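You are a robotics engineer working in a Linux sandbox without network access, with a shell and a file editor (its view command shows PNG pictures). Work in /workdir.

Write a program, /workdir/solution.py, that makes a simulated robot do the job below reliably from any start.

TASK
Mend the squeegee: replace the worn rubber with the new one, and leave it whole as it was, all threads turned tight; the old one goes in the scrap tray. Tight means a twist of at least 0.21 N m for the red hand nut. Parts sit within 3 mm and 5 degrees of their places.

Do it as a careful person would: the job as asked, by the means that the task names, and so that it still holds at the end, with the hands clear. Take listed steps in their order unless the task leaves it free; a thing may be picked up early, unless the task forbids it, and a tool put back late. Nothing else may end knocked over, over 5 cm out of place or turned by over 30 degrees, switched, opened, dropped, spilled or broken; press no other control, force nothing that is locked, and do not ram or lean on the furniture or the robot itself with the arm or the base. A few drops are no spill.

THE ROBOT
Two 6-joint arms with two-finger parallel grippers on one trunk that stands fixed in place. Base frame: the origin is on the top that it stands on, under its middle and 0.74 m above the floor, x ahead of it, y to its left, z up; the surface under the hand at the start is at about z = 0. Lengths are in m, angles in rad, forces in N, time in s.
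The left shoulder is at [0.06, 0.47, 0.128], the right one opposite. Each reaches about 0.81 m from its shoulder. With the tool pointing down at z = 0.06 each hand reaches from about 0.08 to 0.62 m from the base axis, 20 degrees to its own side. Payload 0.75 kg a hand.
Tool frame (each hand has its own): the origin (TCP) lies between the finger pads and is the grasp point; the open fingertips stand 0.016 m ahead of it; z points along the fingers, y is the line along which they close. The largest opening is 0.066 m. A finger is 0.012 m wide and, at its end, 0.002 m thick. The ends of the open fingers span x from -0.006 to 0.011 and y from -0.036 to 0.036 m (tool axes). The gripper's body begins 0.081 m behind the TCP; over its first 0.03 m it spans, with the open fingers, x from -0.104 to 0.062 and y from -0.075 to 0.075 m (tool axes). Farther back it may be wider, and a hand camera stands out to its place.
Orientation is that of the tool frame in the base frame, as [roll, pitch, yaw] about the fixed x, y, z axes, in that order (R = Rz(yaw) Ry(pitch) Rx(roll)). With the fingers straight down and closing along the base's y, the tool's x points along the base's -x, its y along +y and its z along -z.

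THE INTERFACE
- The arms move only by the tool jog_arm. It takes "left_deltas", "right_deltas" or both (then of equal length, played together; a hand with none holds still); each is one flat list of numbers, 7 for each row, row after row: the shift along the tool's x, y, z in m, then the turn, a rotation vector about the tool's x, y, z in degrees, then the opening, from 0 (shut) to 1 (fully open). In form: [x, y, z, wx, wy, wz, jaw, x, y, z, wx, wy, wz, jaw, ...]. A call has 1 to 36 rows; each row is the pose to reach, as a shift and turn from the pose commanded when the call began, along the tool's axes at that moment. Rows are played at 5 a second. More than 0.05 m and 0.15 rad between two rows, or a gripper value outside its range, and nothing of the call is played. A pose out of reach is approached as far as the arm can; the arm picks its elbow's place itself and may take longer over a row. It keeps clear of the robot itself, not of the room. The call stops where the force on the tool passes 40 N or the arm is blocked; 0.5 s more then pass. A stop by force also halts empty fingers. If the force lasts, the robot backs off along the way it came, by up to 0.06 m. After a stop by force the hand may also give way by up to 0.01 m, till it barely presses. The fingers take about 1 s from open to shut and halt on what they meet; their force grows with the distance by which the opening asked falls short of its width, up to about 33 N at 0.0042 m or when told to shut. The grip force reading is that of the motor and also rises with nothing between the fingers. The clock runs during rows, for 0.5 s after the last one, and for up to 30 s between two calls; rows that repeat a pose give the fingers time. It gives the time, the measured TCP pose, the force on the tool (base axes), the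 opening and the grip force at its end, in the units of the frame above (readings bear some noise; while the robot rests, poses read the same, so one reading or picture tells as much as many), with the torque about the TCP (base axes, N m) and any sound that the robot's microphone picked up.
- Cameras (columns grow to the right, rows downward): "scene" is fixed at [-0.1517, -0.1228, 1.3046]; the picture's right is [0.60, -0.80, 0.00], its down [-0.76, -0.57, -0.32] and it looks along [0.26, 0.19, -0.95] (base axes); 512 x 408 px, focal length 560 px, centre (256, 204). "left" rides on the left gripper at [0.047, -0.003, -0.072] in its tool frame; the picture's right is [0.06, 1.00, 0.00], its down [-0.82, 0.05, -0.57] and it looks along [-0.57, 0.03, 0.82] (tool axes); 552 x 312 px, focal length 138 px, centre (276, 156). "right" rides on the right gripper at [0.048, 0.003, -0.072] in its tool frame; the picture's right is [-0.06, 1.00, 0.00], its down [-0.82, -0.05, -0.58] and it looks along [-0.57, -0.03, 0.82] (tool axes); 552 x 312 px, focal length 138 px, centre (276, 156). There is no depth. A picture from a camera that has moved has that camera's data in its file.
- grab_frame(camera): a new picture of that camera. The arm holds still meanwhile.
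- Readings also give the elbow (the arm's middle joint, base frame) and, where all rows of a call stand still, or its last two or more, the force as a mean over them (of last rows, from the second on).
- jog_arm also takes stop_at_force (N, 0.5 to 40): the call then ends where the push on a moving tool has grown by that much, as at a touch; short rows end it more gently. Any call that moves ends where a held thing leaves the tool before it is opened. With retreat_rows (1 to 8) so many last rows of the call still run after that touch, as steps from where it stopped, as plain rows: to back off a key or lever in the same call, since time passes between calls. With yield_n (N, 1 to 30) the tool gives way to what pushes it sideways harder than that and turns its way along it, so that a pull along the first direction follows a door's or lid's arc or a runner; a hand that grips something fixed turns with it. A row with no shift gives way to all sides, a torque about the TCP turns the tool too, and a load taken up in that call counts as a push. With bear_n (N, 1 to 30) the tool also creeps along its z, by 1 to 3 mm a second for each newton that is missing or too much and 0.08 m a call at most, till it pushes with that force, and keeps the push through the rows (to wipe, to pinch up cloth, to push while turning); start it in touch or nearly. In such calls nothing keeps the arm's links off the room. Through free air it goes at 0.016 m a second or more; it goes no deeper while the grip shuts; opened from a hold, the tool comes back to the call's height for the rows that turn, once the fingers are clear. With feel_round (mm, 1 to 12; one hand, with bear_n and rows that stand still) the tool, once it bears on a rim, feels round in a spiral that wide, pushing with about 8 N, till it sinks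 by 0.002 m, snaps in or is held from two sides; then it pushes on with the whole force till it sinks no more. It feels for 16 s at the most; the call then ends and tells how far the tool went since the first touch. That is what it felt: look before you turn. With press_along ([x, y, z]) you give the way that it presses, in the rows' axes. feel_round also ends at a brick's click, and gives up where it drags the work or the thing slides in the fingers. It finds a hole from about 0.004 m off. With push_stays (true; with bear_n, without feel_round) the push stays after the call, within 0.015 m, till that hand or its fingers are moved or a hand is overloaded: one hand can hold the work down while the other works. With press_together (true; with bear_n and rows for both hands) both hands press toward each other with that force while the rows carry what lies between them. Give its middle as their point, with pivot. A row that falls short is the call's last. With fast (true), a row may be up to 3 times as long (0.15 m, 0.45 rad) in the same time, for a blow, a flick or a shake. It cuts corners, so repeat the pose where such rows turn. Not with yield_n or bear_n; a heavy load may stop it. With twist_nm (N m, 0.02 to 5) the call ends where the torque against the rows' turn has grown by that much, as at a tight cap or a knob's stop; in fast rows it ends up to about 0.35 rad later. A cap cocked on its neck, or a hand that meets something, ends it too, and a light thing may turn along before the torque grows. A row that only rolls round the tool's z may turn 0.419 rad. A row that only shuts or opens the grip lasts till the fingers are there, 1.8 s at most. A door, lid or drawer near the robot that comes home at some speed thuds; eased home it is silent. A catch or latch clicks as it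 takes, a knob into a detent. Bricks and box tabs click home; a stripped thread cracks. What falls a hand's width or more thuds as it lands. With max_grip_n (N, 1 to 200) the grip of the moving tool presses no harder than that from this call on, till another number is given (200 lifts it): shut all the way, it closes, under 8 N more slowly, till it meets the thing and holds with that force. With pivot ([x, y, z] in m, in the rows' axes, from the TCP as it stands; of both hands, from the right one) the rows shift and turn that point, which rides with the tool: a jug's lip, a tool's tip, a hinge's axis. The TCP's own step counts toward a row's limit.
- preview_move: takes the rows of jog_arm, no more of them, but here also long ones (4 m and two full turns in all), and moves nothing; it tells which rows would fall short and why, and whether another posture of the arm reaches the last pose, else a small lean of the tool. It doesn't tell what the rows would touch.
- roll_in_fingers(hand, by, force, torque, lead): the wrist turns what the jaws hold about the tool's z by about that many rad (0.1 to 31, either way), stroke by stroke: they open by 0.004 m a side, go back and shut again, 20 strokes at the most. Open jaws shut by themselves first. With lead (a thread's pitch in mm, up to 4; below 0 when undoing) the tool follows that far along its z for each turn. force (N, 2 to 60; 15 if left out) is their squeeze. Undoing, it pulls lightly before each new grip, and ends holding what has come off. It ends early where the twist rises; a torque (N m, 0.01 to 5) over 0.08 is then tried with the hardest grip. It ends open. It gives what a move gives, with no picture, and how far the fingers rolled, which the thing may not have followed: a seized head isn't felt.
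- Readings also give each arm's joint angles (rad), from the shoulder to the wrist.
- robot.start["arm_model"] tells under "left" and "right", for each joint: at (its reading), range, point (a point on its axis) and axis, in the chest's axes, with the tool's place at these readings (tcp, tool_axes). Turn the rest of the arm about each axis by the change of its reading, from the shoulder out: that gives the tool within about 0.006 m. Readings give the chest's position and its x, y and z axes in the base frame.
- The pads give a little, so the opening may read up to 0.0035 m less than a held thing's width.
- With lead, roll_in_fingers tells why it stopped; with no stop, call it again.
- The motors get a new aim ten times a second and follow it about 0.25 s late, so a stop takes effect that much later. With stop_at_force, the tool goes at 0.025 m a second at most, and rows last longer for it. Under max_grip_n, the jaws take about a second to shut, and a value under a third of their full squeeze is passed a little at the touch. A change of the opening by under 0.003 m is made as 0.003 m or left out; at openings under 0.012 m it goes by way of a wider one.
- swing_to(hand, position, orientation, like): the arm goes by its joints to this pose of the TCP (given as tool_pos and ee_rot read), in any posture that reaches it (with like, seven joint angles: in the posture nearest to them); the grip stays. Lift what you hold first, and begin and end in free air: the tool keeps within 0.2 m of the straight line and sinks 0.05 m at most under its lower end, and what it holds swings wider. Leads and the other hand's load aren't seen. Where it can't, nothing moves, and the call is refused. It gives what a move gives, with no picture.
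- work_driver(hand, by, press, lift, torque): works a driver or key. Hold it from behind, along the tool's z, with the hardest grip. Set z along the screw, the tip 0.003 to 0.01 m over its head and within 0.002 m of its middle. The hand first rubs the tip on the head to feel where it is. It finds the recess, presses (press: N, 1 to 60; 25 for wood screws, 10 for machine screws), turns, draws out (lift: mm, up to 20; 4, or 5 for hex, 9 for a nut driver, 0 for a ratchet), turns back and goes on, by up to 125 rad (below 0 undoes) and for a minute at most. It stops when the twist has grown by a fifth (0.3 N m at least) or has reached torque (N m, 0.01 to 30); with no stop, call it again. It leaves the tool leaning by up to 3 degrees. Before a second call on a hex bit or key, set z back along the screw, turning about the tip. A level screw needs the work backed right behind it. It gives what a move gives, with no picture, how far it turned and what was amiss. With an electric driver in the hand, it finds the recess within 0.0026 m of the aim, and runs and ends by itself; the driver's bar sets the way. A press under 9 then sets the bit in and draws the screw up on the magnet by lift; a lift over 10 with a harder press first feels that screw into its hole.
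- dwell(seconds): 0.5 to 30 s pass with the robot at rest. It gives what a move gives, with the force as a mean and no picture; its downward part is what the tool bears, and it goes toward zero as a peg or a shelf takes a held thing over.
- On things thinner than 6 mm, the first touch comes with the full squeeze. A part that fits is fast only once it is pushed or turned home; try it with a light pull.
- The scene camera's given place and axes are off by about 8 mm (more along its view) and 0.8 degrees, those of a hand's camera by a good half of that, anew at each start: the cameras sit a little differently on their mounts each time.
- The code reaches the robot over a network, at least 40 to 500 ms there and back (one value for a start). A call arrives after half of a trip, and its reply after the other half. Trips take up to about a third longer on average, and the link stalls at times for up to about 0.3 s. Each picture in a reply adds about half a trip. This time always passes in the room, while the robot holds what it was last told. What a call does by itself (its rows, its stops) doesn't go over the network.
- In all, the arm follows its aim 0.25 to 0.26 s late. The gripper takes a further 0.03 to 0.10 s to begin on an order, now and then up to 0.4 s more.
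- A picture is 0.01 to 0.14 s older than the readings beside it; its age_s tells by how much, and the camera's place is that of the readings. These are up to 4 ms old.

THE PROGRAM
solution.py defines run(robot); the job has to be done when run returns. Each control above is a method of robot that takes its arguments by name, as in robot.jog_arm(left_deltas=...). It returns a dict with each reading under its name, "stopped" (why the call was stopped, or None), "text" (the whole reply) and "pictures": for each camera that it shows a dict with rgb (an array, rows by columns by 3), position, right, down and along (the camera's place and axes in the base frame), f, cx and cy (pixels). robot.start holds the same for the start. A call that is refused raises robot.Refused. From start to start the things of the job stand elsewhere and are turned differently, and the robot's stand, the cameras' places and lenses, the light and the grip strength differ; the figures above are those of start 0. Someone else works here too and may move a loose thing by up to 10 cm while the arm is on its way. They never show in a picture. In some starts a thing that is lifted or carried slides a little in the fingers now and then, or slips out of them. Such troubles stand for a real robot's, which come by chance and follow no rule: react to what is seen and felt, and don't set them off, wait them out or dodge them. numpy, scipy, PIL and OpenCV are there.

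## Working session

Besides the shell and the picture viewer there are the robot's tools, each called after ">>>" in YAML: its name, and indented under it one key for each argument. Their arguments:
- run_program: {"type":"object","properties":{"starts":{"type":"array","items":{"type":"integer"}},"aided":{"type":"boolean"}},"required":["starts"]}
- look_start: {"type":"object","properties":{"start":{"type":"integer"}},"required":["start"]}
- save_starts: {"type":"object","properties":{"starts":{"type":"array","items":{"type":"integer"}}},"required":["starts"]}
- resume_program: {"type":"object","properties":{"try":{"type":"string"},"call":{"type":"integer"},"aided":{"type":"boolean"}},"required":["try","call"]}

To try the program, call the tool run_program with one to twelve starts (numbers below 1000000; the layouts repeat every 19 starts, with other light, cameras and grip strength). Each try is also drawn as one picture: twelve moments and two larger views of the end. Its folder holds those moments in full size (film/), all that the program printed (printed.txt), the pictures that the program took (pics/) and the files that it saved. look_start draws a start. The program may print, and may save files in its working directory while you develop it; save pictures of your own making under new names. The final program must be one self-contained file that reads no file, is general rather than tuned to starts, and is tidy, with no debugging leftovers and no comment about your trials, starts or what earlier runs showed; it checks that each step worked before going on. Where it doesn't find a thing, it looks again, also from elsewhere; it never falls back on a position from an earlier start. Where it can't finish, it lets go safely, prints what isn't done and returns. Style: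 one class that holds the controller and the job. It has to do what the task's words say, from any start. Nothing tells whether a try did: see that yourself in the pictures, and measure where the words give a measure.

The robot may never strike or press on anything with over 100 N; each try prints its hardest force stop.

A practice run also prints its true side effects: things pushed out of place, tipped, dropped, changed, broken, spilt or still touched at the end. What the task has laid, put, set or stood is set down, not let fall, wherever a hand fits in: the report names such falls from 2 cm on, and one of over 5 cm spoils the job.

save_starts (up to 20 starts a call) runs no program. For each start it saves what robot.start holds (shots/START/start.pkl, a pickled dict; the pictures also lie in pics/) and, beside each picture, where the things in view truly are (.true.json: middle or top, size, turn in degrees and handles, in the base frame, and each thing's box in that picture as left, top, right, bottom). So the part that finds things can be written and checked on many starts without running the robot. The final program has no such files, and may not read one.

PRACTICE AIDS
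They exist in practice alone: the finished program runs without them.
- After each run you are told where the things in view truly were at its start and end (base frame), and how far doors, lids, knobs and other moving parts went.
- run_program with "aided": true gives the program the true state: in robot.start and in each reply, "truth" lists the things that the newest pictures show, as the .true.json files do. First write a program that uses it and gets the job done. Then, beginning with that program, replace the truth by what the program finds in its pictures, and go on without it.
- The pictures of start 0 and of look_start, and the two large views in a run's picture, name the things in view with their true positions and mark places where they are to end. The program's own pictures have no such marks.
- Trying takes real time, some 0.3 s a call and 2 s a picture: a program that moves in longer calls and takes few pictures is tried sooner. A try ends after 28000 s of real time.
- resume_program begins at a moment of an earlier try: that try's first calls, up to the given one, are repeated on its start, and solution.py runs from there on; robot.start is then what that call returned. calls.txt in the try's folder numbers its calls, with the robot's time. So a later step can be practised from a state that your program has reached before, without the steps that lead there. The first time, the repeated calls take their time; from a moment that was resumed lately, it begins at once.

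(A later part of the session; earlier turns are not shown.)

View /workdir/tmp/end4020.png

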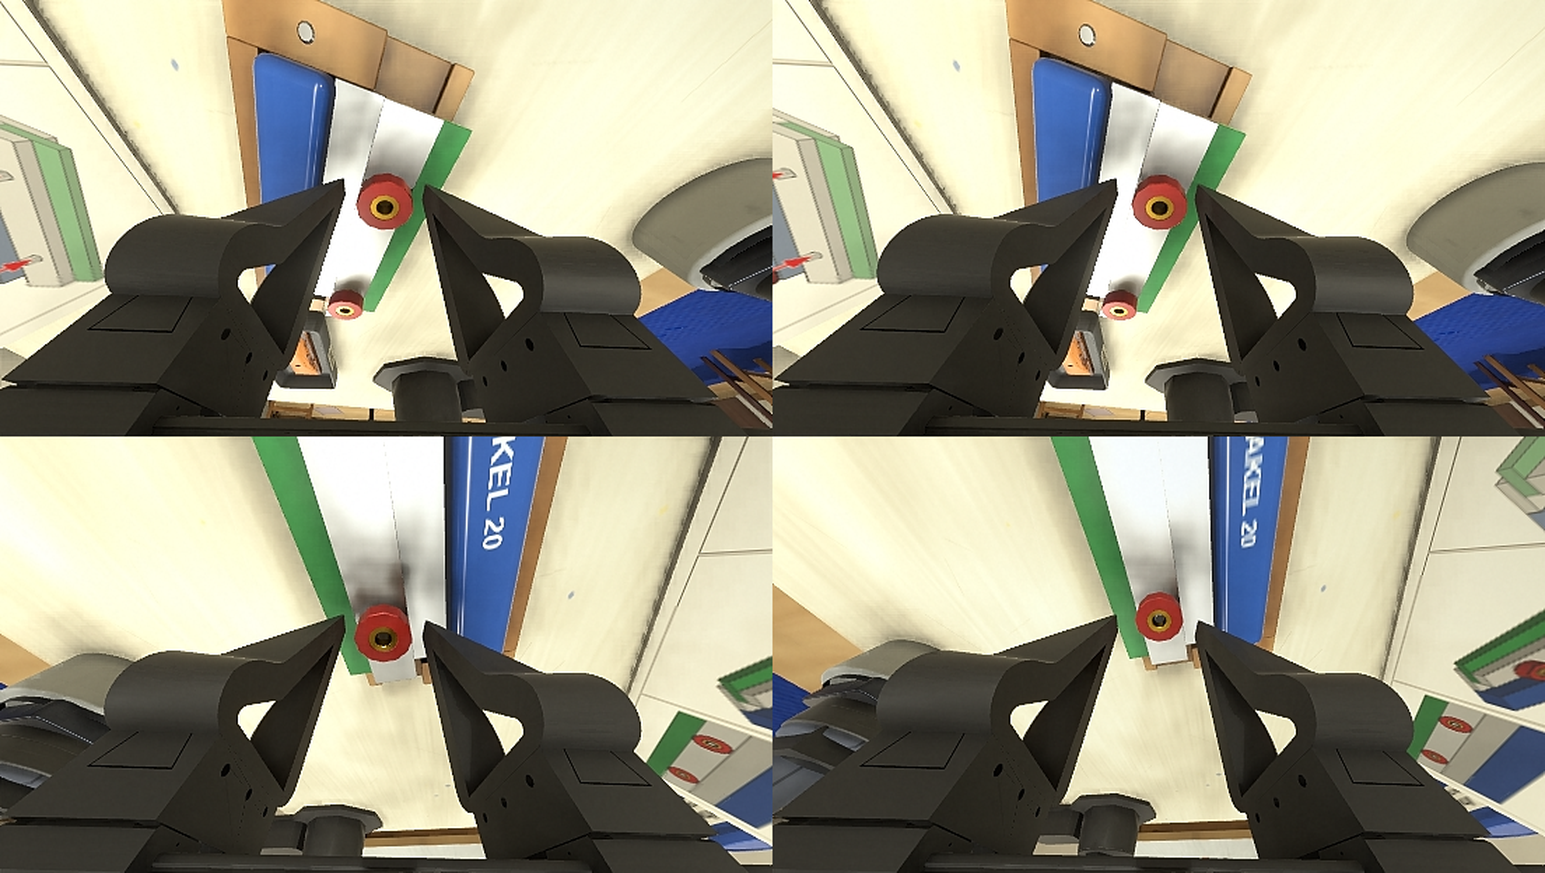

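```bash
cd /workdir && python3 -m py_compile solution.py && echo compiles; grep -nE "^(class|def|import|from) " solution.py; echo ---; grep -nEi "open\(|\.save|imwrite|pickle|truth|np\.load|debug|todo|trial|start [0-9]|earlier run" solution.py; echo ---; grep -n "print(" solution.py; echo ---; cmp solution.py runs/067_start4020/solution.py && cmp solution.py runs/066_start4000/solution.py && echo "same as tested"; for d in runs/066_start40* runs/067_start40*; do echo "$d: $(tail -1 $d/printed.txt)"; done
```

```text
compiles
6:from contextlib import suppress
7:from functools import cache
8:from itertools import chain, product
9:from types import SimpleNamespace
11:import cv2
12:import numpy as np
13:from scipy.linalg import block_diag
14:from scipy.ndimage import uniform_filter1d
15:from scipy.optimize import least_squares, linprog
16:from scipy.spatial import ConvexHull
17:from scipy.spatial.transform import Rotation
25:def spin(vector):
29:def pose(position=(0, 0, 0), rotation=np.eye(3)):
35:def flat(x, y, z=0, yaw=0):
39:def downward(x, y, z, yaw=0, lean=0):
44:def lifted(T, height):
48:def heading(T):
52:def tilt(T):
56:def apply(T, points):
60:def inv(T):
64:def nudged(T, motion, pivot=None):
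70:def gap(A, B):
75:def size(vector):
79:def leeway(xy, yaw=0, z=0, tilt=0, roll=0):
93:def solid(stuff, corners, traced=True):
105:def box(stuff, xs, ys, zs, traced=True):
109:def drum(stuff, x, y, zs, radius, sides=16):
114:def ridge(stuff, xs, ys, zs, radius):
123:def plate(xs, ys, zs):
128:def bar_on_edge(side):
134:def holes(top, x=0):
138:def rubber(stuff, width=50):
142:def trough(half_width, half_length, height, radius):
154:def fingers(width):
165:def skin(width):
208:def middle(name, T):
212:def lowest(name, T):
217:def footprint(name):
223:def turned(name, T, angle=np.pi):
228:def reversals(name, T):
233:def tipped(name, T, angle, yaw=0):
239:def girth(name, grasp):
244:def alike(name, T):
254:def project(view, points):
259:def sample(image, pixels):
264:def in_frame(view, pixels):
268:def tint(rgb):
273:def cast(view, pixels, bodies):
289:def outline(view, bodies):
320:def likeness(edge, change):
327:def contrast(colours, edge, shifts, width):
334:def edge_scores(view, edge, reach):
347:def flow(view, edge, bodies, pivot):
361:def fit(view, bodies, covariance, pivot):
400:def search(view, mark, level):
465:class Mender:
1505:def run(robot):
---
---
217:def footprint(name):
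826:        plane, heights = footprint(name) + (0, 0, 1), self.tops(apply(T, footprint(name)), name)
968:        top = apply(result.T, footprint(name)[::7] + (0, 0, BOUNDS[name][1, 2] / 2))
1485:                print(f'{self.title(step, *names)}: {trouble}')
1502:        print(f'Not done: {undone}.' if undone else 'The squeegee is mended.')
---
same as tested
runs/066_start4000: The squeegee is mended.
runs/066_start4001: The squeegee is mended.
runs/066_start4002: The squeegee is mended.
runs/066_start4003: The squeegee is mended.
runs/066_start4004: The squeegee is mended.
runs/066_start4005: The squeegee is mended.
runs/066_start4006: The squeegee is mended.
runs/066_start4007: The squeegee is mended.
runs/066_start4008: The squeegee is mended.
runs/066_start4009: The squeegee is mended.
runs/066_start4010: The squeegee is mended.
runs/066_start4011: The squeegee is mended.
runs/067_start4012: The squeegee is mended.
runs/067_start4013: The squeegee is mended.
runs/067_start4014: The squeegee is mended.
runs/067_start4015: The squeegee is mended.
runs/067_start4016: The squeegee is mended.
runs/067_start4017: The squeegee is mended.
runs/067_start4018: The squeegee is mended.
runs/067_start4019: The squeegee is mended.
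runs/067_start4020: The squeegee is mended.
runs/067_start4021: The squeegee is mended.
runs/067_start4022: The squeegee is mended.
runs/067_start4023: The squeegee is mended.
```

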